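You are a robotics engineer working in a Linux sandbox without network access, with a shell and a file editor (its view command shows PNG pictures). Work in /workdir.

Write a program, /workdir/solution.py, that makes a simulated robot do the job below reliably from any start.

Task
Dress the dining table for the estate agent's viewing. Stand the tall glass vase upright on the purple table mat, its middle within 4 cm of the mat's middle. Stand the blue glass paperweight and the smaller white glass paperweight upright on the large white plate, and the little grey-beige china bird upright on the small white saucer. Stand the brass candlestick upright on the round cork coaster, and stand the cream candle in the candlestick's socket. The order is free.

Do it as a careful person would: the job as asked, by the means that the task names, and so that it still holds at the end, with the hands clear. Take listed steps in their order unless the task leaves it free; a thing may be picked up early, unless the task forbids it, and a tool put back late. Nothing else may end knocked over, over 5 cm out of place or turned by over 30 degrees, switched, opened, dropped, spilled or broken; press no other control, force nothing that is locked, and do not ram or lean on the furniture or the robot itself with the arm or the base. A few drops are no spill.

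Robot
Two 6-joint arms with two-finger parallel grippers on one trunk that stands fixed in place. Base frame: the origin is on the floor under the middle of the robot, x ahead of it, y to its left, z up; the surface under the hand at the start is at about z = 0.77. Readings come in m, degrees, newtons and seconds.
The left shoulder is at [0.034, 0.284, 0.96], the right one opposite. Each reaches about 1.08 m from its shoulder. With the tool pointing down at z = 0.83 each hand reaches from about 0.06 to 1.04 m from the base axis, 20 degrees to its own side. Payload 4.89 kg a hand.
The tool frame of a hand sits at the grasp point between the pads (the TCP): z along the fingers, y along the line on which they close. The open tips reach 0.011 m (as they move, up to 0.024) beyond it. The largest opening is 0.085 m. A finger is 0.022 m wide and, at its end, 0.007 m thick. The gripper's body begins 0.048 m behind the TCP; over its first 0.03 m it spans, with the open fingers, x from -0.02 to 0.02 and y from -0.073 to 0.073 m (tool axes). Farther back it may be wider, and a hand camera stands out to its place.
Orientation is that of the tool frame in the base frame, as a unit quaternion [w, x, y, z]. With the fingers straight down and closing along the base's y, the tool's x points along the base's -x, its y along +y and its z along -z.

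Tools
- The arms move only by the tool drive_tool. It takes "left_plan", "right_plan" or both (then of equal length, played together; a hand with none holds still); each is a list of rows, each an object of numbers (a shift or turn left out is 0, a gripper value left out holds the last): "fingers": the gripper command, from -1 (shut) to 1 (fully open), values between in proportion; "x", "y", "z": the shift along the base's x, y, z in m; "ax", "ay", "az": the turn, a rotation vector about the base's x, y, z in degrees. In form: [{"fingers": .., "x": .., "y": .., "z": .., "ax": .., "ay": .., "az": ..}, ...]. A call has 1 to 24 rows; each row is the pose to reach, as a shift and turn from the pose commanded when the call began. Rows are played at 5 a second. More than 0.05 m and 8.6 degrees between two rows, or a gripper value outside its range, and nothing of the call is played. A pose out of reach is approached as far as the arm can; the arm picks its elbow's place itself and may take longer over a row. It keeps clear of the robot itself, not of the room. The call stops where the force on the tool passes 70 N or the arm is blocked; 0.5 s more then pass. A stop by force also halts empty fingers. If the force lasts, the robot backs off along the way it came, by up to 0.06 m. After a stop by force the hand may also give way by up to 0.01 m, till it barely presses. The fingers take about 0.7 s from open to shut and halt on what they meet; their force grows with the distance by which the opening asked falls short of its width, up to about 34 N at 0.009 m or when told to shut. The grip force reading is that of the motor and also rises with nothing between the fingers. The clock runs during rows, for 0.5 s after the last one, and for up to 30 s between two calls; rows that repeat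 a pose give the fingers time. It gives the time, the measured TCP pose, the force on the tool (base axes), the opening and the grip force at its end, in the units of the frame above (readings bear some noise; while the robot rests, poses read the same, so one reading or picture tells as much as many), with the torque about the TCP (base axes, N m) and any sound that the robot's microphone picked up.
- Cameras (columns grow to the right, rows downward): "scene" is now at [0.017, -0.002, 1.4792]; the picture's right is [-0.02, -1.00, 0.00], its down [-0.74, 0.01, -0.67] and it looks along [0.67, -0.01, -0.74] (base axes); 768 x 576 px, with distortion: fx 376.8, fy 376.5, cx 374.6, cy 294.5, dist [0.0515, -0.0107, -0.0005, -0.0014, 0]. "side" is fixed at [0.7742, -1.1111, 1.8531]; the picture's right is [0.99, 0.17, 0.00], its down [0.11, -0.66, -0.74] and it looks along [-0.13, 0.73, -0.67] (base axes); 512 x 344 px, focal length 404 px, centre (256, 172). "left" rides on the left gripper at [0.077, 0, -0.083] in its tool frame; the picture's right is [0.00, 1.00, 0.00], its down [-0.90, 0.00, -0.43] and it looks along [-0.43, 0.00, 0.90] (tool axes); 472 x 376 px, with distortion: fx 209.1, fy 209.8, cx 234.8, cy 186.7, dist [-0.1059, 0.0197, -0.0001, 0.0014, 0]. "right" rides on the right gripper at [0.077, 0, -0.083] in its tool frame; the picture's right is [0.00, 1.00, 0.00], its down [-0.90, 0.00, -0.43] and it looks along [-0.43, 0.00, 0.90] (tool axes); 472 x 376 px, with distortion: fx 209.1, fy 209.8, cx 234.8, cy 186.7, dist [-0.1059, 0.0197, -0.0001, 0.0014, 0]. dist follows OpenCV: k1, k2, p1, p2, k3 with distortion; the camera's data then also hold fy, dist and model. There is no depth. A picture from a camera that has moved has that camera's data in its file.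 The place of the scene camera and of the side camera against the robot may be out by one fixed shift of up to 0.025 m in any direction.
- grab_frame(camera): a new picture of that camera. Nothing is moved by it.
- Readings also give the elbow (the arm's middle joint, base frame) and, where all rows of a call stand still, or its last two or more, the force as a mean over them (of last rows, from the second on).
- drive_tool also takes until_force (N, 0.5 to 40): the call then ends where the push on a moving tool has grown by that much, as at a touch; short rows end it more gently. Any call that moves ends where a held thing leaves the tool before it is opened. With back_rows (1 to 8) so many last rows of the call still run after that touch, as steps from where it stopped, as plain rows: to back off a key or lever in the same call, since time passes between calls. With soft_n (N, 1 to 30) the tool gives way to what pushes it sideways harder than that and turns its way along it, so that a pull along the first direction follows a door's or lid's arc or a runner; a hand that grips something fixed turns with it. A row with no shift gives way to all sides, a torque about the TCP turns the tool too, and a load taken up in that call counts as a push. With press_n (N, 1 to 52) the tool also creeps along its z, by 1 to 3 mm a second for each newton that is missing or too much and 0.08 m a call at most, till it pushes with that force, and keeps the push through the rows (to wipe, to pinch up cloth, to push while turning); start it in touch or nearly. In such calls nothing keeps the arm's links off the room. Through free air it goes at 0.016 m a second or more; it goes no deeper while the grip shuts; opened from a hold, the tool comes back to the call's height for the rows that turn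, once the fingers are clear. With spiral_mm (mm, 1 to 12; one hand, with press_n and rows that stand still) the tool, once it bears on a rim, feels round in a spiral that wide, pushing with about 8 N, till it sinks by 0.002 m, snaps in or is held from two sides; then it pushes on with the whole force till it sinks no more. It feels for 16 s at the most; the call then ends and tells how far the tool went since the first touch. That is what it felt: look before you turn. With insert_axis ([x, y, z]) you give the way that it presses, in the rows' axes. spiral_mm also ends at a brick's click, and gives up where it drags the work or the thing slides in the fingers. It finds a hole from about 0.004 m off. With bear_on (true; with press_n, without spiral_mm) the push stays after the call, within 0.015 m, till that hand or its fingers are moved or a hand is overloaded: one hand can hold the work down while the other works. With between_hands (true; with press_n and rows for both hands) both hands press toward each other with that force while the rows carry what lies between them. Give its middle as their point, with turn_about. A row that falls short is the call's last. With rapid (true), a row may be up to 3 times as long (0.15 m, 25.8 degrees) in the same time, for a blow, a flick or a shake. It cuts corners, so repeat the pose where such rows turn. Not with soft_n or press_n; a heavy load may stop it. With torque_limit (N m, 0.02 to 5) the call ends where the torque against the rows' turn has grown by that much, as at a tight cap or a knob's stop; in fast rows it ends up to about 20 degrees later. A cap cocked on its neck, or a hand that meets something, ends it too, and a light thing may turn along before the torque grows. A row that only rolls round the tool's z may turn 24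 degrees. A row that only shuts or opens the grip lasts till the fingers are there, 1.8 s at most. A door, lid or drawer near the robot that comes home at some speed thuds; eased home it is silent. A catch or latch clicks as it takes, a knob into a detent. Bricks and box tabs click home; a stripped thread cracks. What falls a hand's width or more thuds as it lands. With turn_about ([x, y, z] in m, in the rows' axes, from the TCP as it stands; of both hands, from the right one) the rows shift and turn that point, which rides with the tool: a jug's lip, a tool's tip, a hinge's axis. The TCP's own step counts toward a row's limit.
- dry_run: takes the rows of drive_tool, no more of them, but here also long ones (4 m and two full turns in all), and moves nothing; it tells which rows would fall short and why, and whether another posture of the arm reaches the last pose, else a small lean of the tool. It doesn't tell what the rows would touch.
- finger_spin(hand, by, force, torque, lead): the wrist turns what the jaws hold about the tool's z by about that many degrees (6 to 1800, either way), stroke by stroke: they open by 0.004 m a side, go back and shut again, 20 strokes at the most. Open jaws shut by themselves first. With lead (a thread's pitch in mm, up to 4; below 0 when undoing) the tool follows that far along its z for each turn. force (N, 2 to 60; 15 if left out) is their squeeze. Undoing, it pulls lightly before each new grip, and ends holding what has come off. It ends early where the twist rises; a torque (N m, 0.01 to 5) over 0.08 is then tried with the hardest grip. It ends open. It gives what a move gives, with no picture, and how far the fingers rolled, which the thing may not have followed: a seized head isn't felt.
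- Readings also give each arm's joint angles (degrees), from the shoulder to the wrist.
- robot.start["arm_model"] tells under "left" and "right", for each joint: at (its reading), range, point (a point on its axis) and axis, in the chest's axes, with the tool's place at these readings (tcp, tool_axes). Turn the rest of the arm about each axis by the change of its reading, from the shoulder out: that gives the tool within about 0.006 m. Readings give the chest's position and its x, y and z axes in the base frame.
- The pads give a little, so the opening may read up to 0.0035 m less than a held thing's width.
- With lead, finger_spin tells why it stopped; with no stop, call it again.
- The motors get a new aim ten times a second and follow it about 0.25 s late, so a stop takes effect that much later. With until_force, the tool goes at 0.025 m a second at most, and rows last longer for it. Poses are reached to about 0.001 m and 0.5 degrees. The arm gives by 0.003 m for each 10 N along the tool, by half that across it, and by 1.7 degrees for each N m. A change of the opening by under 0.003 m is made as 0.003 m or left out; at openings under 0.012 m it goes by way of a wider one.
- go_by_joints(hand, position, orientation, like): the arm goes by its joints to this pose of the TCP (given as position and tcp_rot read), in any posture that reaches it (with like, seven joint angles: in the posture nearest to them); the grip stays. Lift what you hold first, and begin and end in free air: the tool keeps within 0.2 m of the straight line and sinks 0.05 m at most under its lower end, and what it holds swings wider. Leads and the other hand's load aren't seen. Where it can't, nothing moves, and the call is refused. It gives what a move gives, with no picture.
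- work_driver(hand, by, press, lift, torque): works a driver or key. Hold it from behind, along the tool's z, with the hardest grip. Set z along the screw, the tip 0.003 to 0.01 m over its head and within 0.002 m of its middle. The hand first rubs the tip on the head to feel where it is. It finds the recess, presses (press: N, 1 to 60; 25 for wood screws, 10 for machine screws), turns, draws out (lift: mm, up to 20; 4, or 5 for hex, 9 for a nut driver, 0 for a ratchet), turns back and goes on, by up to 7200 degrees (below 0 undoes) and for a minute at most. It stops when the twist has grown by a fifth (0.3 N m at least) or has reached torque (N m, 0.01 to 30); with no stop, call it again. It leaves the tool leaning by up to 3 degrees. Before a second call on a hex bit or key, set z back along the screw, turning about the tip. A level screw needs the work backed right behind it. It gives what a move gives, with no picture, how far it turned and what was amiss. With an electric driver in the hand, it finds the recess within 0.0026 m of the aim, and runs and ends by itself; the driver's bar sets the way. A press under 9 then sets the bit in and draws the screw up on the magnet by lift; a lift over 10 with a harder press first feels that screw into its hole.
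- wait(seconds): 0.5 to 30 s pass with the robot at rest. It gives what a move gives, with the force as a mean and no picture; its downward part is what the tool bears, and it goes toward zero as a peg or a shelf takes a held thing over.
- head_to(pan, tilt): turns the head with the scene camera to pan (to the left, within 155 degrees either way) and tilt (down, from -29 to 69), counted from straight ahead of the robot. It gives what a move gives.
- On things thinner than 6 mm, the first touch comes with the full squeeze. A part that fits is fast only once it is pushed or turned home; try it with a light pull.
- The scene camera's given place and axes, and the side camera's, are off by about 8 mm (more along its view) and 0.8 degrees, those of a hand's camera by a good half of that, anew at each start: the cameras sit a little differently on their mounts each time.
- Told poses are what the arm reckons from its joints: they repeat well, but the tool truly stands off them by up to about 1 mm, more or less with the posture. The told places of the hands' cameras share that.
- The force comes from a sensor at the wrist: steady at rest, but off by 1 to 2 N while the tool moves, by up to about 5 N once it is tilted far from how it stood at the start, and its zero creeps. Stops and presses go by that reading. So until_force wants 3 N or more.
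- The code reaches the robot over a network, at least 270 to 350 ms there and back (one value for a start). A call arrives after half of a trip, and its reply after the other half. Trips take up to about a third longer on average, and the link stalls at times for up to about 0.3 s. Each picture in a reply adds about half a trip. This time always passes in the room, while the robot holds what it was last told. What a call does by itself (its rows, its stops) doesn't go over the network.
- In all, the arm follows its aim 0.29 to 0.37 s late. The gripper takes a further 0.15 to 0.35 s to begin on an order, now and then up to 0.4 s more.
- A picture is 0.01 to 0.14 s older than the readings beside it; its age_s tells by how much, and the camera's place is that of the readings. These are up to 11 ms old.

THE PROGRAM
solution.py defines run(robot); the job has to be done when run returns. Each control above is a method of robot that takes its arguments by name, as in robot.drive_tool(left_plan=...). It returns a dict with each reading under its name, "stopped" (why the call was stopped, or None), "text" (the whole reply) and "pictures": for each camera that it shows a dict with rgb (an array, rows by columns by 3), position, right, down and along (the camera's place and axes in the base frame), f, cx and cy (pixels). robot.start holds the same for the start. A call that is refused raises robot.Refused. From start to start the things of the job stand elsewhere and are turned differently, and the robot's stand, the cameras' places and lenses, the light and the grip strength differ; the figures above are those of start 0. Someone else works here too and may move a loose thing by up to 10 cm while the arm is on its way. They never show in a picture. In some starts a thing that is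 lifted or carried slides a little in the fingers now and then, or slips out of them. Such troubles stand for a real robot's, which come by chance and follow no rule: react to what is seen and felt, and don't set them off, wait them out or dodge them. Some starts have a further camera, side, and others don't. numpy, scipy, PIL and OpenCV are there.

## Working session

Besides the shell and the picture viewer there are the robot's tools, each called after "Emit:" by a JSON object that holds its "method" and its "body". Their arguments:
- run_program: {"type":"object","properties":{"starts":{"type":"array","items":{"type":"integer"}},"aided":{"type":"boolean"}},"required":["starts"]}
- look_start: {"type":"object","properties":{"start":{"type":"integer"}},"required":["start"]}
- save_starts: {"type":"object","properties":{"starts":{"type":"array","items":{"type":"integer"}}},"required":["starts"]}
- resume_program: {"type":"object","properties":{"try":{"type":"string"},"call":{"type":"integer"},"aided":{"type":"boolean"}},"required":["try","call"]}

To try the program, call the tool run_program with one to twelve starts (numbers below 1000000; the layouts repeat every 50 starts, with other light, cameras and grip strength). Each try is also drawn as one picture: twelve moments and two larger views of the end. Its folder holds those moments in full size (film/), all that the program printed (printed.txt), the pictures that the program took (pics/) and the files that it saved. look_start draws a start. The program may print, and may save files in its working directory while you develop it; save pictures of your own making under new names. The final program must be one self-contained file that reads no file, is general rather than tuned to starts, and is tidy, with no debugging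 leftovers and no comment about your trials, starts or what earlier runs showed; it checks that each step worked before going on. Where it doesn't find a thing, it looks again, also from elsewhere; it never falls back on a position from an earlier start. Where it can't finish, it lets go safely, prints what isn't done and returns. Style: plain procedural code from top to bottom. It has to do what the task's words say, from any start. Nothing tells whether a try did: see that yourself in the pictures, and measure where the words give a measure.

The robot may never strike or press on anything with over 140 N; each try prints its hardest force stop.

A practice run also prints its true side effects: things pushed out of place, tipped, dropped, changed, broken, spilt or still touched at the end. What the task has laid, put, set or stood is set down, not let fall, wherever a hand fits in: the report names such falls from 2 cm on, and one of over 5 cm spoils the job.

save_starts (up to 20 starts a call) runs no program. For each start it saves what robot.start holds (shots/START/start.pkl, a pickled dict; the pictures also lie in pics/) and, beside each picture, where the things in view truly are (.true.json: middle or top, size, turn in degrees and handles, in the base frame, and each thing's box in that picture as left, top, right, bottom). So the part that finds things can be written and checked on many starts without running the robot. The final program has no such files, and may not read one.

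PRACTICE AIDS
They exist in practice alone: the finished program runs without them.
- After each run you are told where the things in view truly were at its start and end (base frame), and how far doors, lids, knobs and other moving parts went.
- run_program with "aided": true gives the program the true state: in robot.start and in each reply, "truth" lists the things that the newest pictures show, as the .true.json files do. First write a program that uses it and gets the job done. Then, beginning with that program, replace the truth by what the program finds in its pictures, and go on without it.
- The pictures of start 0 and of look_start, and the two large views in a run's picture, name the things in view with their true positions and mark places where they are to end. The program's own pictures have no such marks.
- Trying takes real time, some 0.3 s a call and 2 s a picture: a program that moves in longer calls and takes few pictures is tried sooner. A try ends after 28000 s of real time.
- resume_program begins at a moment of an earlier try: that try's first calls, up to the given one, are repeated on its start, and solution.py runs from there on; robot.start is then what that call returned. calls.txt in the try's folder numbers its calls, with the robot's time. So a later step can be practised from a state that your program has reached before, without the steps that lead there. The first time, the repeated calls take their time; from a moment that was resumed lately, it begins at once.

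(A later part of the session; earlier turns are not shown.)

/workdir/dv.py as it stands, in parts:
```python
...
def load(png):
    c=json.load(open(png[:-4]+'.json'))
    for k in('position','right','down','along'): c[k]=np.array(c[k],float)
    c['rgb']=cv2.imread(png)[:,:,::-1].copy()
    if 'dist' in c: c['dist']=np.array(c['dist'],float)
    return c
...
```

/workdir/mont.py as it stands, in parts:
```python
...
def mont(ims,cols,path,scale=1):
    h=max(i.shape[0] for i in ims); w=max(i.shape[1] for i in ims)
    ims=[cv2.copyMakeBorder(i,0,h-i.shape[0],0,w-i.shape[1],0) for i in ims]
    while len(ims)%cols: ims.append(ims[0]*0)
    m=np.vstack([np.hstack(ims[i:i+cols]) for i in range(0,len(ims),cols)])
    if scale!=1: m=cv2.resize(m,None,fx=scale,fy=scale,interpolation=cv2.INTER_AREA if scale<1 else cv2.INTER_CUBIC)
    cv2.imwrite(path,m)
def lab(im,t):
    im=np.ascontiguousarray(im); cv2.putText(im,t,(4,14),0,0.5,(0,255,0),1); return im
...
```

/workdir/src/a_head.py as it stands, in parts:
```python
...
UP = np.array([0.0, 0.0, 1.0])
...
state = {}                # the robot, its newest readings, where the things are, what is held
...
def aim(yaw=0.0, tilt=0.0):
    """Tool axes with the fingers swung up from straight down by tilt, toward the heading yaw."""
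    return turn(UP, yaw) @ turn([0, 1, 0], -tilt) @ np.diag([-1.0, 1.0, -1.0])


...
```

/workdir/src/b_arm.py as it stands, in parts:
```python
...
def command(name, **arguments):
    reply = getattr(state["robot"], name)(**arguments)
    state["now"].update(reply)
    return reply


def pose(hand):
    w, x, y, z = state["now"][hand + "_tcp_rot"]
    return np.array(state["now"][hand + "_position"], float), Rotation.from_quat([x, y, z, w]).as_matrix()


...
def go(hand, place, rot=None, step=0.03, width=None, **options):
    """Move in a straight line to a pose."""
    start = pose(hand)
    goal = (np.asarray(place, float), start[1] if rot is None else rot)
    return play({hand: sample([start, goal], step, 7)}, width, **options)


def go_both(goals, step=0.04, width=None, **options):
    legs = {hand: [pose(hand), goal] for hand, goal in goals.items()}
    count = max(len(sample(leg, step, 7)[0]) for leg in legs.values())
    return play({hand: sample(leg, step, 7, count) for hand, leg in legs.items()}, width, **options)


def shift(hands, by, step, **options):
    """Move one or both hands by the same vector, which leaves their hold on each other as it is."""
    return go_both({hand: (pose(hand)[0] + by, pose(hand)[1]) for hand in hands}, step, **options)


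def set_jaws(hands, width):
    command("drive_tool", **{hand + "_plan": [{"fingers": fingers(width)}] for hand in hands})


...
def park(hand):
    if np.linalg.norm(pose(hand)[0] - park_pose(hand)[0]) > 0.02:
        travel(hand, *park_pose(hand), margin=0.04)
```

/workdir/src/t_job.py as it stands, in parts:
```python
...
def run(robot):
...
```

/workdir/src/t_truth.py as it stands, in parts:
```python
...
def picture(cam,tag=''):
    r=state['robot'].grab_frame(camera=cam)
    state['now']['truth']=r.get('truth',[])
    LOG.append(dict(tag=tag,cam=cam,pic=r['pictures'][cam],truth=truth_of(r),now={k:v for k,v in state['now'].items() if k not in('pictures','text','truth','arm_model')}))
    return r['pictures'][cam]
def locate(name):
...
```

```bash
cd /workdir && cat src/t_truth.py src/t_job.py && cat dv.py mont.py && cat solution.py | tail -60
```

```text
# ---- aided stand-in for vision
import pickle, time
LOG=[]
NAMES={'vase':'vase','mat':'mat','plate':'plate','bird':'bird','saucer':'saucer','candlestick':'stick','coaster':'coaster','candle':'candle','shaker':'salt'}
def truth_of(r):
    T={}
    for t in r.get('truth',[]):
        n=t['name']
        n=('blue' if t['size'][0]>0.07 else 'white') if n=='glass paperweight' else NAMES.get(n.split()[-1])
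        if n: T[n]=t
    return T
def picture(cam,tag=''):
    r=state['robot'].grab_frame(camera=cam)
    state['now']['truth']=r.get('truth',[])
    LOG.append(dict(tag=tag,cam=cam,pic=r['pictures'][cam],truth=truth_of(r),now={k:v for k,v in state['now'].items() if k not in('pictures','text','truth','arm_model')}))
    return r['pictures'][cam]
def locate(name):
    t=truth_of(state['now']).get(name)
    if t is None: return state['things'].get(name)
    c=np.array(t['centre'])
    old=state['things'].get(name)
    th=dict(foot=at_height(c,t['foot_top_z'][0]),yaw=t['yaw'])
    if name=='candle' and t['tilt']>45:
        ax=heading(t['yaw']-90); th=dict(foot=at_height(c-0.097*ax,TABLE+CANDLE_RADIUS),axis=ax,lying=True)
    state['things'][name]=th
    return th
_command=command
_last={}
def command(name,**a):
    r=_command(name,**a)
    n=state['now']; hs=[h for h in SIDE if h+'_plan' in a]
    ch=[]
    for k,t in truth_of(r).items():
        if k in _last and (np.linalg.norm(np.array(t['centre'])-_last[k]['centre'])>0.0015 or t['tilt']!=_last[k]['tilt']): ch.append(f"{k}{t['centre']} y{t['yaw']:.0f} t{t['tilt']} f{t['foot_top_z'][0]}")
        _last[k]=t
    print(f"{n['time_s']:.1f}",name[:5],*[f"{h[0]}{len(a[h+'_plan'])} {np.round(pose(h)[0],4).tolist()} F{n[h+'_contact_force']} w{opening(h)}" for h in hs],(r['stopped'] or '')[11:75],*ch,[l[:100] for l in r['text'].split('\n') if not l.startswith(('left','right','chest','head','time','stopped'))] or '')
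    return r


GRIP={'blue':dict(hand='right',height=0.035,open=0.085,width=0.076,ball=[(0,0.035,0.038)]),
      'white':dict(hand='right',height=0.026,open=0.08,width=0.06,ball=[(0,0.028,0.03)]),
      'bird':dict(hand='left',height=0.037,open=0.06,width=0.032,ball=[(0,0.026,0.028),(0.022,0.035,0.018),(-0.025,0.03,0.016)]),
      'stick':dict(hand='left',height=0.134,open=0.06,width=0.027,ball=[(0,0.045,0.047),(0,0.1,0.022)])}

def load_spheres(name,thing,p,rot):
    f=heading(thing.get('yaw',0))
    return [(*(rot.T@(thing['foot']+a*f+z*UP-p)),r) for a,z,r in GRIP[name]['ball']]

def plan_grasp(name,goal,target):
    g=GRIP[name]; hand=g['hand']; th=state['things'][name]
    p=th['foot']+g['height']*UP; q=goal+g['height']*UP
    if name=='bird':
        off=0.004*heading(th['yaw']); p=p+off
        cands=[(th['yaw']+k+d,t,abs(d)) for k in(0,180) for d in(-10,0,10) for t in(-30,-20,-10,0,10,20,30)]
    else: cands=[(y,t,0) for y in range(-90,91,10) for t in(0,10,20,30,40)]
    turns=np.arange(-180,180,10); T=np.array([turn(UP,a) for a in turns]); best=(np.inf,None)
    for yaw,tilt,skew in cands:
        rot=aim(yaw,tilt)
        ps=np.array([p-b*rot[:,2] for b in(0,0.03,0.06,0.09)]+[p+0.06*UP])
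        sl,ro,fr=clearance(hand,ps,np.repeat(rot[None],5,0),g['open'],skip=(name,))
        if sl.min()<0 or fr.min()<0.002: continue
        rots=T@rot
        s2,r2,f2=np.inf,0,np.inf
        for qq in (np.repeat(q[None],len(T),0),np.repeat((q+0.05*UP)[None],len(T),0),q-0.08*rots[:,:,2]):
            a,r2,c=clearance(hand,qq,rots,g['open'],skip=(name,target)); s2=np.minimum(s2,a); f2=np.minimum(f2,c)
        cost=abs(tilt)/20+skew/10+np.abs(turns)/120+abs(ro[0])/120+np.abs(r2)/120+np.maximum(0,0.025-fr.min())*200+np.maximum(0,0.025-f2)*200+np.maximum(0,8-np.minimum(s2,sl.min()))/4
        cost[(s2<0)|(f2<0.002)]=np.inf
        k=np.argmin(cost)
        if cost[k]<best[0]: best=(cost[k],(p,rot,rots[k]),(yaw,tilt,turns[k],fr.min(),f2[k]))
    if best[1] is None: raise Trouble('no grasp for '+name)
    print('plan',name,np.round(best[0],2),np.round(best[2],3))
    return best[1]

def goal_of(name):
    target={'blue':'plate','white':'plate','bird':'saucer','stick':'coaster'}[name]
    c=at_height(state['things'][target]['foot'],SEAT)
    u=unit(at_height(c-arm_base('right'),0))
    return c+{'blue':0.04,'white':-0.045}.get(name,0)*u,target

def stand(name):
    g=GRIP[name]; hand=g['hand']
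    print('=====',name)
    for _ in range(4):
        p,rot,rot_to=plan_grasp(name,*goal_of(name))
        was=state['things'][name]['foot']
        travel(hand,p-0.09*rot[:,2],rot,width=g['open'])
        picture(hand,'pick '+name)
        if flat(locate(name)['foot']-was)<0.004: break
        print('MOVED',name)
    go(hand,p-0.045*rot[:,2],rot,step=0.015)
    go(hand,p,rot,step=0.005,until_force=4)
    picture(hand,'at '+name)
    set_jaws([hand],0)
    th=locate(name); state['load'][hand]=load_spheres(name,th,*pose(hand))
    del state['things'][name]
    shift([hand],0.04*UP,0.01)
    picture(hand,'lifted '+name)
    goal,target=goal_of(name)
    q=goal+g['height']*UP
    travel(hand,q+0.04*UP,rot_to,margin=0.015,step=0.025)
    picture(hand,'over '+name)
    locate(target); goal,target=goal_of(name)
    if flat(goal-q)>0.003:
        print('MOVED',target); q=goal+g['height']*UP; travel(hand,q+0.04*UP,rot_to,margin=0.015,step=0.025)
    if not go(hand,q+0.008*UP,rot_to,step=0.005,until_force=4):
        shift([hand],-0.016*UP,0.0015,until_force=3)
    set_jaws([hand],g['open']); state['load'][hand]=()
    go(hand,pose(hand)[0]-0.08*rot_to[:,2],step=0.02)
    picture(hand,'placed '+name); locate(name)

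def vase_pinch(foot,tilt,rise=0.0):
    return {h:(foot+0.0565*heading(82*s)+(VASE_HEIGHT-0.009+rise)*UP,aim(-14*s,tilt)) for h,s in SIDE.items()}

def move_vase():
    print('===== vase')
    mat=at_height(state['things']['mat']['foot'],SEAT)
    for tilt,short in((43,0),(46,0),(46,0.01),(49,0.01),(52,0.01),(52,0.02),(56,0.025)):
        goal=mat-[short,0,0]
        if all(posture(h,p[None],r[None])[0][0]>0 for h,(p,r) in vase_pinch(goal,tilt,0.015).items()): break
    print('tilt',tilt,short)
    v=state['things']['vase']['foot']
    go_both({h:(at_height(v,1.21)+0.14*heading(180-45*s),aim(-35*s,25)) for h,s in SIDE.items()})
    picture('left','vase far');picture('right','vase far')
    v=locate('vase')['foot']
    go_both(vase_pinch(v,tilt,0.06),width=0.03)
    picture('left','vase near');picture('right','vase near')
    v2=locate('vase')['foot']
    if flat(v2-v)>0.003: print('MOVED vase'); v=v2; go_both(vase_pinch(v,tilt,0.06))
    go_both(vase_pinch(v,tilt),step=0.005,until_force=5)
    set_jaws(SIDE,0)
    shift(SIDE,0.028*UP,0.004)
    picture('scene','vase lifted')
    shift(SIDE,at_height(goal-v,0),0.012)
    picture('scene','vase over')
    shift(SIDE,-0.035*UP,0.002,until_force=9)
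    set_jaws(SIDE,0.03)
    shift(SIDE,np.array([-0.03,0,0.05]),0.015)
    go_both({h:(np.array([0.66,0.2*s,1.2]),aim(-25*s,30)) for h,s in SIDE.items()},width=0.085)
    picture('left','vase placed')
    locate('vase')

def candle():
    print('===== candle'); hand='left'; L=0.085; th=45
    for _ in range(4):
        c=state['things']['candle']; best=None
        p=at_height(c['foot']+L*c['axis'],TABLE+0.0265)
        for d in (0,2,-2,4,-4,6,-6,8,-8):
            rot=aim(bearing(c['axis'])+d,-th)
            p=at_height(c['foot']+(L+0.009)*c['axis'],TABLE+0.0268)
            ps=np.array([p-b*rot[:,2] for b in(0,0.04,0.08)]+[p+0.08*UP])
            sl,ro,fr=clearance(hand,ps,np.repeat(rot[None],4,0),0.04,skip=('candle',))
            if sl.min()>0: break
        print('candle plan',d,sl,ro,fr)
        travel(hand,p+0.08*UP,rot,width=0.04)
        picture(hand,'pick candle')
        if flat(locate('candle')['foot']-c['foot'])<0.004: break
        print('MOVED candle')
    go(hand,p+0.03*UP,rot,step=0.015)
    go(hand,p,rot,step=0.004,until_force=4)
    picture(hand,'at candle')
    set_jaws([hand],0)
    p0,r0=pose(hand)
    c=locate('candle'); ax=unit(at_height(c['axis']-r0[:,1]*(c['axis']@r0[:,1]),0))
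    foot=r0.T@(c['foot']-p0); foot[1]=0; axis=r0.T@ax
    print('in hand',foot,axis)
    state['load'][hand]=[(*(foot+s*axis),0.012) for s in np.linspace(0.01,0.19,8)]
    del state['things']['candle']
    shift([hand],0.04*UP,0.01)
    picture(hand,'lifted candle')
    top=state['things']['stick']['foot']+STICK_HEIGHT*UP
    rot=aim(-35,90-th)
    fix=Rotation.align_vectors([UP],[rot@axis])[0].as_matrix(); rot=fix@rot
    travel(hand,top+0.02*UP-rot@foot,rot,margin=0.015,step=0.025)
    picture(hand,'over stick')
    top=locate('stick')['foot']+STICK_HEIGHT*UP
    r2=aim(55,45)
    travel('right',top+0.04*UP-0.075*heading(55),r2,width=0.085,margin=0.02)
    picture('right','over stick')
    go(hand,top+0.005*UP-rot@foot,rot,step=0.005)
    picture('left','near stick');picture('right','near stick')
    st=shift([hand],-0.04*UP,0.002,until_force=4)
    print('DEPTH',(top-pose(hand)[0]-pose(hand)[1]@foot))
    picture('left','in stick');picture('right','in stick')
    if (top-pose(hand)[0]-pose(hand)[1]@foot)[2]>0.02:
        set_jaws([hand],0.05); state['load'][hand]=()
        go(hand,pose(hand)[0]-0.08*rot[:,2],step=0.02)
        locate('candle'); picture('left','placed candle')
        park('right');park('left')

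def run(robot):
    state.update(robot=robot,now=dict(robot.start),things={},load={})
    try:
        go_both({h:park_pose(h) for h in SIDE})
        command('head_to',pan=0,tilt=45)
        picture('left','park');picture('right','park')
        picture('scene','survey')
        for n in BULK: locate(n)
        move_vase()
        park('left')
        stand('blue');stand('white');park('right')
        picture('scene','mid')
        stand('bird');stand('stick')
        candle()
        picture('scene','end')
    except Trouble as e: print('TROUBLE',e)
    finally: pickle.dump(LOG,open('log.pkl','wb'))
import numpy as np, cv2, json, pickle, glob
from scipy.spatial.transform import Rotation as Rot
def load(png):
    c=json.load(open(png[:-4]+'.json'))
    for k in('position','right','down','along'): c[k]=np.array(c[k],float)
    c['rgb']=cv2.imread(png)[:,:,::-1].copy()
    if 'dist' in c: c['dist']=np.array(c['dist'],float)
    return c
def proj(c,P):
    P=np.asarray(P,float); d=P-c['position']
    x=d@c['right'];y=d@c['down'];z=d@c['along'];x=x/z;y=y/z
    k1,k2,p1,p2,k3=c.get('dist',np.zeros(5)); r=x*x+y*y; g=1+r*(k1+r*(k2+r*k3))
    return np.stack([c['cx']+c['f']*(x*g+2*p1*x*y+p2*(r+2*x*x)),c['cy']+c.get('fy',c['f'])*(y*g+p1*(r+2*y*y)+2*p2*x*y)],-1)
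def rect(c,o,u,v,w,h,s):
    a,b=np.meshgrid(np.arange(w)*s,np.arange(h)*s)
    P=np.array(o)+a[...,None]*np.array(u)+b[...,None]*np.array(v)
    uv=proj(c,P).astype(np.float32)
    return cv2.remap(c['rgb'],uv[...,0],uv[...,1],cv2.INTER_CUBIC)[:,:,::-1].copy()
def side(c,p,w,h,s,z0=0.76):
    p=np.array([p[0],p[1],z0]); d=p-c['position']; d[2]=0; d/=np.linalg.norm(d)
    u=np.array([d[1],-d[0],0])
    im=rect(c,p-u*w*s/2+[0,0,h*s],u,[0,0,-1],w,h,s)
    return im
def grid(im,s,step=0.01,x0=0):
    im=im.copy(); h,w=im.shape[:2]
    for k in np.arange(0,h*s,step):
        y=int(round(h-k/s)); cv2.line(im,(0,y),(12,y),(0,255,0),1); cv2.putText(im,f'{k*1000-10:.0f}',(14,y+4),0,0.35,(0,255,0))
    for k in np.arange(-20,20)*step:
        x=int(round(w/2+k/s)); cv2.line(im,(x,0),(x,10),(0,255,0),1)
    return im
import sys,pickle,cv2,numpy as np,glob
def mont(ims,cols,path,scale=1):
    h=max(i.shape[0] for i in ims); w=max(i.shape[1] for i in ims)
    ims=[cv2.copyMakeBorder(i,0,h-i.shape[0],0,w-i.shape[1],0) for i in ims]
    while len(ims)%cols: ims.append(ims[0]*0)
    m=np.vstack([np.hstack(ims[i:i+cols]) for i in range(0,len(ims),cols)])
    if scale!=1: m=cv2.resize(m,None,fx=scale,fy=scale,interpolation=cv2.INTER_AREA if scale<1 else cv2.INTER_CUBIC)
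    cv2.imwrite(path,m)
def lab(im,t):
    im=np.ascontiguousarray(im); cv2.putText(im,t,(4,14),0,0.5,(0,255,0),1); return im
if __name__=='__main__':
    L=pickle.load(open(glob.glob(f'runs/{sys.argv[1]}*/log.pkl')[0],'rb'))
    keys=sys.argv[3:]
    ims=[lab(e['pic']['rgb'][:,:,::-1].copy(),f"{i} {e['cam']} {e['tag']}") for i,e in enumerate(L) if any(k==str(i) or (not k.isdigit() and k in e['cam']+' '+e['tag']) for k in keys)]
    mont(ims,int(sys.argv[2]),'viz/a.png')
    if np.linalg.norm(pose(hand)[0] - park_pose(hand)[0]) > 0.02:
        travel(hand, *park_pose(hand), margin=0.04)


# ---- aided stand-in for vision
import pickle, time
LOG=[]
NAMES={'vase':'vase','mat':'mat','plate':'plate','bird':'bird','saucer':'saucer','candlestick':'stick','coaster':'coaster','candle':'candle','shaker':'salt'}
def truth_of(r):
    T={}
    for t in r.get('truth',[]):
        n=t['name']
        n=('blue' if t['size'][0]>0.07 else 'white') if n=='glass paperweight' else NAMES.get(n.split()[-1])
        if n: T[n]=t
    return T
def picture(cam,tag=''):
    r=state['robot'].grab_frame(camera=cam)
    state['now']['truth']=r.get('truth',[])
    LOG.append(dict(tag=tag,cam=cam,pic=r['pictures'][cam],truth=truth_of(r),now={k:v for k,v in state['now'].items() if k not in('pictures','text','truth','arm_model')}))
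    return r['pictures'][cam]
def locate(name):
    t=truth_of(state['now']).get(name)
    if t is None: return state['things'].get(name)
    c=np.array(t['centre'])
    old=state['things'].get(name)
    th=dict(foot=at_height(c,t['foot_top_z'][0]),yaw=t['yaw'])
    if name=='candle' and t['tilt']>45:
        ax=heading(t['yaw']-90); th=dict(foot=at_height(c-0.097*ax,TABLE+CANDLE_RADIUS),axis=ax,lying=True)
    state['things'][name]=th
    return th
_command=command
_last={}
def command(name,**a):
    r=_command(name,**a)
    n=state['now']; hs=[h for h in SIDE if h+'_plan' in a]
    ch=[]
    for k,t in truth_of(r).items():
        if k in _last and (np.linalg.norm(np.array(t['centre'])-_last[k]['centre'])>0.0015 or t['tilt']!=_last[k]['tilt']): ch.append(f"{k}{t['centre']} y{t['yaw']:.0f} t{t['tilt']} f{t['foot_top_z'][0]}")
        _last[k]=t
    print(f"{n['time_s']:.1f}",name[:5],*[f"{h[0]}{len(a[h+'_plan'])} {np.round(pose(h)[0],4).tolist()} F{n[h+'_contact_force']} w{opening(h)}" for h in hs],(r['stopped'] or '')[11:75],*ch,[l[:100] for l in r['text'].split('\n') if not l.startswith(('left','right','chest','head','time','stopped'))] or '')
    return r

def run(robot):
    state.update(robot=robot,now=dict(robot.start),things={},load={})
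    hand='left'
    p0,r0=pose(hand); print(p0); t0=time.time()
    u=heading(-35); v=heading(55)
    try:
        for a,b in ((-1,0),(0,1),(0,-1),(-1,1),(-1,-1),(-2,0),(1,0),(-2,1),(-2,-1),(0,0)):
            go(hand,p0+0.001*(a*u+b*v)-0.003*UP,r0)
            picture('left',f'poke {a} {b}')
            st=shift([hand],-0.012*UP,0.002,until_force=4)
            d=pose(hand)[0]-p0
            print('POKE',a,b,np.round([d@u*1000,d@v*1000,d[2]*1000],1),state['now']['left_moment'],round(time.time()-t0))
            if st: picture('left',f'touch {a} {b}')
            shift([hand],(-0.003-d[2])*UP,0.004)
        go(hand,p0+0.001*(1*u+1*v)-0.005*UP,r0)
        r=command('drive_tool',left_plan=[{}]*4,press_n=8,spiral_mm=4,insert_axis=[0,0,-1]); print(r['text'])
        picture('left','spiral')
    finally: pickle.dump(LOG,open('log.pkl','wb'))
```

```bash
cd /workdir && python3 - <<'E'
s=open('src/t_truth.py').read()
s=s.replace('''    print(f"{n['time_s']:.1f}",name[:5]''','''    trace(f"{n['time_s']:.1f}",name[:5]''')
s=s.replace("LOG=[]\n","LOG=[]\ndef trace(*a):\n    with open('trace.txt','a') as f: print(*a,file=f)\n")
s=s.replace("    n=state['now']; hs=","    if r['stopped'] and 'as much as was asked' not in r['stopped']: print('STOP',r['time_s'],r['stopped'][:100])\n    n=state['now']; hs=")
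open('src/t_truth.py','w').write(s)
s=open('src/t_job.py').read()
s=s.replace("print('plan'","trace('plan'").replace("print('====","trace('====").replace("print('candle plan'","trace('candle plan'").replace("print('in hand'","trace('in hand'").replace("print('tilt'","trace('tilt'")
old=s[s.index("    r2=aim(55,45)"):s.index("def run(robot)")]
new='''    go(hand,top+0.008*UP-rot@foot,rot,step=0.005)
    picture('left','near stick')
    depth=lambda:(top-pose(hand)[0]-pose(hand)[1]@foot)[2]
    st=shift([hand],-0.04*UP,0.002,until_force=4)
    print('DEPTH',round(depth(),4))
    picture('left','touch stick')
    if depth()<0.01:
        r=command('drive_tool',left_plan=[{}]*4,press_n=8,spiral_mm=4,insert_axis=[0,0,-1])
        print('SPIRAL',round(depth(),4))
        picture('left','spiral stick')
    if depth()>0.012:
        set_jaws([hand],0.026)
        picture('left','loose stick')
        set_jaws([hand],0.05); state['load'][hand]=()
        go(hand,pose(hand)[0]-0.08*rot[:,2],step=0.02)
        picture('left','placed candle');locate('candle')
        park('right');park('left')

'''
s=s.replace(old,new)
s=s.replace("        picture('scene','end')\n","        picture('scene','end')\n        print('real',round(time.time()-t0),'robot',state['now']['time_s'])\n").replace("    try:\n        go_both({h:park","    t0=time.time()\n    try:\n        go_both({h:park")
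open('src/t_job.py','w').write(s)
E
cat src/a_head.py src/b_arm.py src/t_truth.py src/t_job.py > solution.py; python3 -c "import solution"
```

```text
(no output)
```

Emit:
{"method": "run_program", "body": {"starts": [3,4,5,6], "aided": true}}

```text
start 3: the program ran to its end; ended at 208 s after 111 calls; force stops 0; side effects: none; picture: runs/011_start3/film.png
truly, at the start (base frame, m): tall glass vase middle [0.796, -0.044, 0.939], turned 0.0 degrees; table mat middle [0.99, 0.01, 0.773], turned -90.0 degrees; glass paperweight middle [0.798, -0.532, 0.805], turned 122.0 degrees; dinner plate middle [0.88, -0.29, 0.782], turned -90.0 degrees; glass paperweight middle [0.589, -0.287, 0.793], turned 114.0 degrees; china bird middle [0.635, -0.172, 0.796], turned -8.0 degrees; saucer middle [0.97, 0.26, 0.78], turned -90.0 degrees; brass candlestick middle [0.821, 0.236, 0.84], turned -15.0 degrees; coaster middle [0.643, 0.165, 0.773], turned -147.0 degrees; dinner candle middle [0.623, 0.31, 0.78], turned -90.0 degrees; left candlestick's socket top [0.821, 0.236, 0.882], turned -15.0 degrees
truly, at the end (base frame, m): tall glass vase middle [1.001, 0.01, 0.945], turned 1.0 degrees; table mat middle [0.99, 0.01, 0.773], turned -90.0 degrees; glass paperweight middle [0.92, -0.283, 0.812], turned 123.0 degrees; dinner plate middle [0.88, -0.29, 0.782], turned -90.0 degrees; glass paperweight middle [0.836, -0.297, 0.799], turned 104.0 degrees; china bird middle [0.653, -0.268, 0.796], turned -12.0 degrees; saucer middle [0.97, 0.26, 0.78], turned -90.0 degrees; brass candlestick middle [0.642, 0.166, 0.845], turned -15.0 degrees; coaster middle [0.643, 0.166, 0.773], turned -147.0 degrees; dinner candle middle [0.646, 0.166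, 0.99], turned 47.0 degrees; left candlestick's socket top [0.642, 0.166, 0.887], turned -15.0 degrees
DEPTH 0.0005
STOP 198.1 stopped in row 4 (left hand): it sank and bears again, or is held from two sides; the commanded pose
SPIRAL 0.0222
real 408 robot 207.6

start 4: the program ran to its end; ended at 207 s after 105 calls; force stops 0; side effects: dinner candle is still touched; picture: runs/011_start4/film.png
truly, at the start (base frame, m): tall glass vase middle [0.581, 0.023, 0.939], turned -169.0 degrees; table mat middle [0.89, 0.01, 0.773], turned -90.0 degrees; glass paperweight middle [0.627, -0.53, 0.805], turned -17.0 degrees; dinner plate middle [0.78, -0.29, 0.782], turned -90.0 degrees; glass paperweight middle [0.593, -0.382, 0.793], turned 153.0 degrees; china bird middle [0.666, -0.106, 0.796], turned -154.0 degrees; saucer middle [0.87, 0.26, 0.78], turned -90.0 degrees; brass candlestick middle [0.705, 0.382, 0.84], turned -26.0 degrees; coaster middle [0.693, 0.209, 0.773], turned -94.0 degrees; dinner candle middle [0.523, 0.31, 0.78], turned -90.0 degrees; left candlestick's socket top [0.705, 0.382, 0.882], turned -26.0 degrees
truly, at the end (base frame, m): tall glass vase middle [0.889, 0.012, 0.945], turned -164.0 degrees; table mat middle [0.89, 0.01, 0.773], turned -90.0 degrees; glass paperweight middle [0.82, -0.283, 0.812], turned -17.0 degrees; dinner plate middle [0.78, -0.29, 0.782], turned -90.0 degrees; glass paperweight middle [0.736, -0.298, 0.799], turned 153.0 degrees; china bird middle [0.874, 0.261, 0.802], turned -164.0 degrees; saucer middle [0.87, 0.26, 0.78], turned -90.0 degrees; brass candlestick middle [0.694, 0.21, 0.845], turned -27.0 degrees; coaster middle [0.693, 0.209, 0.773], turned -95.0 degrees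; dinner candle middle [0.696, 0.21, 1.012], turned 48.0 degrees; left candlestick's socket top [0.694, 0.21, 0.887], turned -27.0 degrees; salt shaker middle [0.6, 0.5, 0.814], turned -90.0 degrees
DEPTH -0.0016
SPIRAL -0.0014
real 392 robot 206.2

start 5: the program ran to its end; ended at 215 s after 110 calls; force stops 0; side effects: none; picture: runs/011_start5/film.png
truly, at the start (base frame, m): tall glass vase middle [0.732, 0.024, 0.939], turned 166.0 degrees; table mat middle [0.94, 0.06, 0.773], turned -90.0 degrees; glass paperweight middle [0.589, -0.522, 0.805], turned 104.0 degrees; dinner plate middle [0.83, -0.24, 0.782], turned -90.0 degrees; glass paperweight middle [0.594, -0.14, 0.793], turned 177.0 degrees; china bird middle [0.557, -0.003, 0.796], turned 126.0 degrees; saucer middle [0.8, 0.372, 0.78], turned 111.0 degrees; brass candlestick middle [0.741, 0.208, 0.84], turned 82.0 degrees; coaster middle [0.577, 0.195, 0.773], turned 100.0 degrees; dinner candle middle [0.573, 0.36, 0.78], turned -90.0 degrees; left candlestick's socket top [0.741, 0.208, 0.882], turned 82.0 degrees
truly, at the end (base frame, m): tall glass vase middle [0.945, 0.027, 0.945], turned 162.0 degrees; table mat middle [0.94, 0.06, 0.773], turned -90.0 degrees; glass paperweight middle [0.87, -0.231, 0.812], turned 104.0 degrees; dinner plate middle [0.83, -0.24, 0.782], turned -90.0 degrees; glass paperweight middle [0.786, -0.25, 0.799], turned 178.0 degrees; china bird middle [0.804, 0.371, 0.802], turned 176.0 degrees; saucer middle [0.8, 0.372, 0.78], turned 111.0 degrees; brass candlestick middle [0.58, 0.194, 0.845], turned 82.0 degrees; coaster middle [0.578, 0.195, 0.773], turned 100.0 degrees; dinner candle middle [0.581, 0.197, 0.99], turned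 45.0 degrees; left candlestick's socket top [0.58, 0.194, 0.887], turned 82.0 degrees; salt shaker middle [0.65, 0.55, 0.814], turned -90.0 degrees
DEPTH 0.0011
STOP 204.6 stopped in row 4 (left hand): it sank and bears again, or is held from two sides; the commanded pose
SPIRAL 0.0241
real 403 robot 214.0

start 6: the program ran to its end; ended at 193 s after 108 calls; force stops 0; side effects: none; picture: runs/011_start6/film.png
truly, at the start (base frame, m): tall glass vase middle [0.75, 0.06, 0.939], turned -90.0 degrees; table mat middle [0.94, 0.06, 0.773], turned -90.0 degrees; glass paperweight middle [0.749, -0.44, 0.805], turned 96.0 degrees; dinner plate middle [0.83, -0.24, 0.782], turned -90.0 degrees; glass paperweight middle [0.56, -0.155, 0.793], turned 140.0 degrees; china bird middle [0.559, -0.001, 0.796], turned 7.0 degrees; saucer middle [0.785, 0.461, 0.78], turned -176.0 degrees; brass candlestick middle [0.755, 0.274, 0.84], turned -164.0 degrees; coaster middle [0.604, 0.149, 0.773], turned 47.0 degrees; dinner candle middle [0.573, 0.36, 0.78], turned -90.0 degrees; left candlestick's socket top [0.755, 0.274, 0.882], turned -164.0 degrees; salt shaker middle [0.65, 0.55, 0.814], turned -90.0 degrees
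truly, at the end (base frame, m): tall glass vase middle [0.96, 0.062, 0.945], turned -89.0 degrees; table mat middle [0.94, 0.06, 0.773], turned -90.0 degrees; glass paperweight middle [0.87, -0.231, 0.812], turned 96.0 degrees; dinner plate middle [0.83, -0.24, 0.782], turned -90.0 degrees; glass paperweight middle [0.787, -0.25, 0.799], turned 140.0 degrees; china bird middle [0.781, 0.46, 0.802], turned 7.0 degrees; saucer middle [0.785, 0.461, 0.78], turned -176.0 degrees; brass candlestick middle [0.603, 0.15, 0.845], turned -164.0 degrees; coaster middle [0.604, 0.149, 0.773], turned 47.0 degrees; dinner candle middle [0.603, 0.15, 0.99], turned 46.0 degrees; left candlestick's socket top [0.603, 0.15, 0.887], turned -164.0 degrees; salt shaker middle [0.65, 0.55, 0.814], turned -90.0 degrees
DEPTH 0.0216
real 358 robot 192.1
```

```bash
cd /workdir; ls runs
```

```text
004_start0
005_start0
006_start1
007_start1
008_start1
009_start2
010_start2
011_start3
011_start4
011_start5
011_start6
```

```bash
cd /workdir; sed -n '/===== bird/,/===== stick/p' runs/011_start3/trace.txt | cut -c1-230; echo; sed -n '/===== candle/,$p' runs/011_start4/trace.txt | cut -c1-330; grep -n "bird" runs/011_start3/trace.txt | cut -c1-200 | head
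```

```text
===== bird
plan bird 0.94 [-8.    10.     0.     0.071  0.024]
102.5 drive l20 [0.6229, -0.1701, 0.8952] F[0.3, -0.1, -0.4] w0.06  
104.5 drive l3 [0.6313, -0.1714, 0.8519] F[0.4, -0.2, -0.3] w0.06  bird[0.653, -0.268, 0.796] y-12 t0 f0.77 
107.4 drive l10 [0.6393, -0.1723, 0.8068] F[0.1, -0.1, -0.5] w0.06  
109.6 drive l1 [0.6392, -0.1723, 0.807] F[0.1, -0.1, -0.4] w0.0  
111.4 drive l4 [0.6393, -0.172, 0.8472] F[0.0, 0.1, -0.4] w0.0  
116.1 drive l16 [0.6927, 0.0998, 0.9227] F[0.4, -0.1, -0.2] w0.0  
120.3 drive l16 [0.9703, 0.2595, 0.8529] F[0.3, -0.1, -0.3] w0.0  
123.1 drive l7 [0.9697, 0.2595, 0.8208] F[-0.2, 0.1, 0.0] w0.0  
126.2 drive l11 [0.9697, 0.2599, 0.8047] F[0.3, 0.3, -0.4] w0.0  
128.2 drive l1 [0.9697, 0.26, 0.8049] F[0.4, 0.4, -0.1] w0.06  
129.9 drive l4 [0.9561, 0.2622, 0.8839] F[0.2, 0.5, -0.5] w0.06  
===== stick

===== candle
candle plan -8 [  0.13105882  -5.39374152 -10.62570713  -1.04600446] [167.42336444 165.96562614 164.09136231 167.42336444] [0.04569087 0.07397514 0.10225942 0.12569087]
159.8 drive l14 [0.5993, 0.2658, 0.99] F[0.0, -0.4, -0.3] w0.0406  
163.8 drive l14 [0.5261, 0.3096, 0.877] F[-0.3, -0.1, -0.9] w0.0406  
166.1 drive l4 [0.5259, 0.3098, 0.8264] F[-0.1, -0.2, -0.7] w0.0406  
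168.7 drive l8 [0.5258, 0.3108, 0.7969] F[-0.8, 0.2, -0.8] w0.0406  
171.0 drive l1 [0.5257, 0.3108, 0.797] F[-0.3, 0.1, -0.5] w0.0207  
in hand [0.05570764 0.         0.07904965] [-7.07067316e-01  1.25917597e-09 -7.07146244e-01]
172.8 drive l4 [0.5257, 0.3108, 0.8368] F[0.1, 0.3, -1.9] w0.0207  candle[0.524, 0.311, 0.82] y-98 t90 f0.808 
178.5 drive l21 [0.5382, 0.336, 1.0299] F[0.0, -0.2, -0.8] w0.0207  candle[0.545, 0.345, 1.018] y166 t60 f0.957 
183.5 drive l20 [0.6792, 0.2192, 1.0296] F[-0.6, 0.7, -1.5] w0.0207  candle[0.692, 0.21, 1.029] y47 t1 f0.932 
185.6 drive l3 [0.6795, 0.2196, 1.0189] F[0.7, 0.7, -1.5] w0.0207  candle[0.692, 0.21, 1.019] y47 t0 f0.922 
188.1 drive l20 [0.6796, 0.2194, 1.0119] F[-1.1, 0.3, 0.4] w0.0207 row 6 (left hand): the force on the tool changed by as much as w candle[0.692, 0.21, 1.012] y47 t0 f0.915 
206.2 drive l4 [0.6813, 0.2203, 1.0116] F[-1.8, 1.8, 5.5] w0.0207  candle[0.695, 0.21, 1.012] y48 t7 f0.914 ['the left tool went since the first touch: [0.0019, 0.0008, -0.0003]']
41:===== bird
42:plan bird 0.94 [-8.    10.     0.     0.071  0.024]
44:104.5 drive l3 [0.6313, -0.1714, 0.8519] F[0.4, -0.2, -0.3] w0.06  bird[0.653, -0.268, 0.796] y-12 t0 f0.77 
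```

```bash
cd /workdir; cat > v1.py <<'E'
import pickle,glob,cv2,numpy as np,sys
from mont import mont,lab
ims=[]
for d in sorted(glob.glob('runs/011*')):
    L=pickle.load(open(d+'/log.pkl','rb'))
    for e in L:
        if e['tag'] in('over stick','near stick','touch stick') and e['cam']=='left':
            im=e['pic']['rgb'][:,:,::-1]
            if e['tag']=='over stick' and 'candle' not in e['truth']: continue
            ims.append(lab(cv2.resize(im[200:320,185:285],None,fx=4,fy=4,interpolation=cv2.INTER_CUBIC),d[-6:]+e['tag']))
print(len(ims))
mont(ims,4,'viz/a.png',0.8)
E
python3 v1.py
```

```text
16
```

View /workdir/viz/a.png

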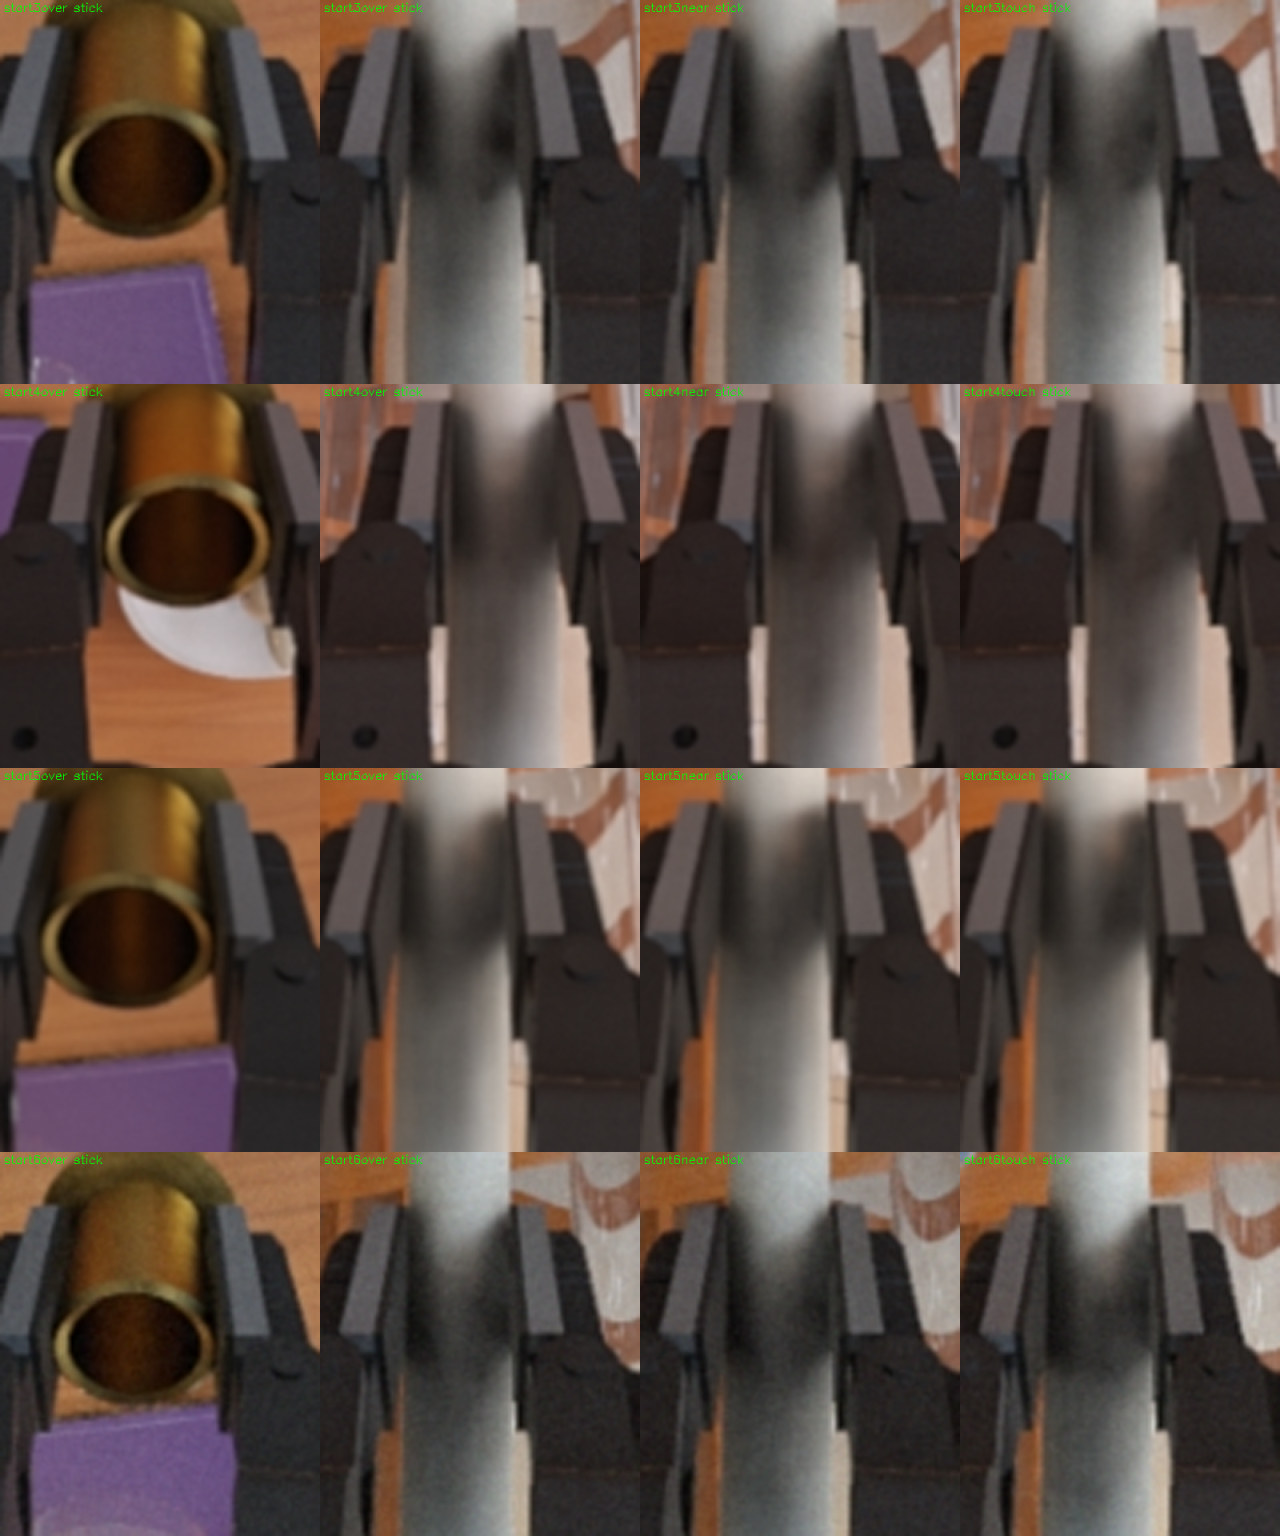

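```bash
cd /workdir; cat > v1.py <<'E'
import pickle,glob,cv2,numpy as np,sys
from mont import mont,lab
ims=[]
for d in sorted(glob.glob('runs/011*')):
    L=pickle.load(open(d+'/log.pkl','rb'))
    for e in L[-9:]:
        if e['tag'] in('over stick','near stick','touch stick') and e['cam']=='left':
            im=e['pic']['rgb'][:,:,::-1]
            ims.append(lab(cv2.resize(im[55:155,195:275],None,fx=4,fy=4,interpolation=cv2.INTER_CUBIC),d[-6:]+e['tag']))
print(len(ims))
mont(ims,6,'viz/a.png',0.8)
E
python3 v1.py
```

```text
12
```

View /workdir/viz/a.png

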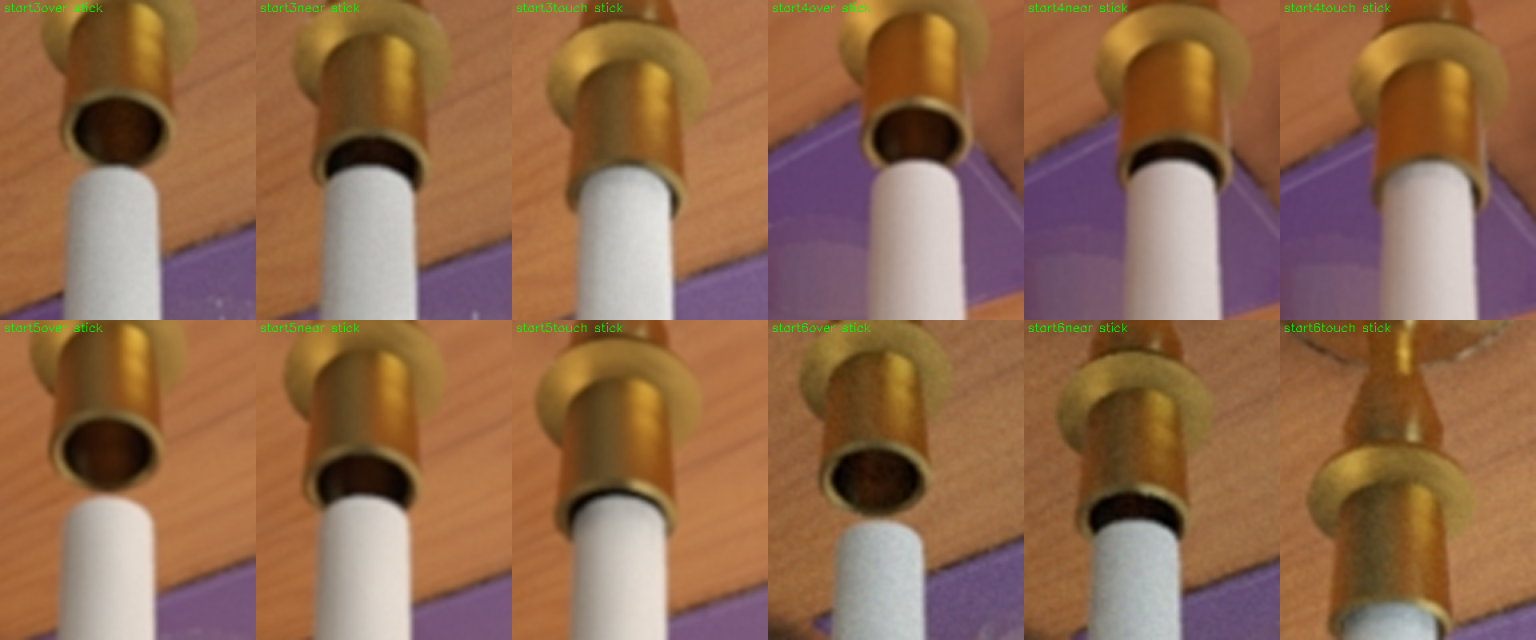

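```bash
cd /workdir; python3 mont.py 011_start3 4 "pick" "at " "over b" "over w" "lifted bl"
```

```text
(no output)
```

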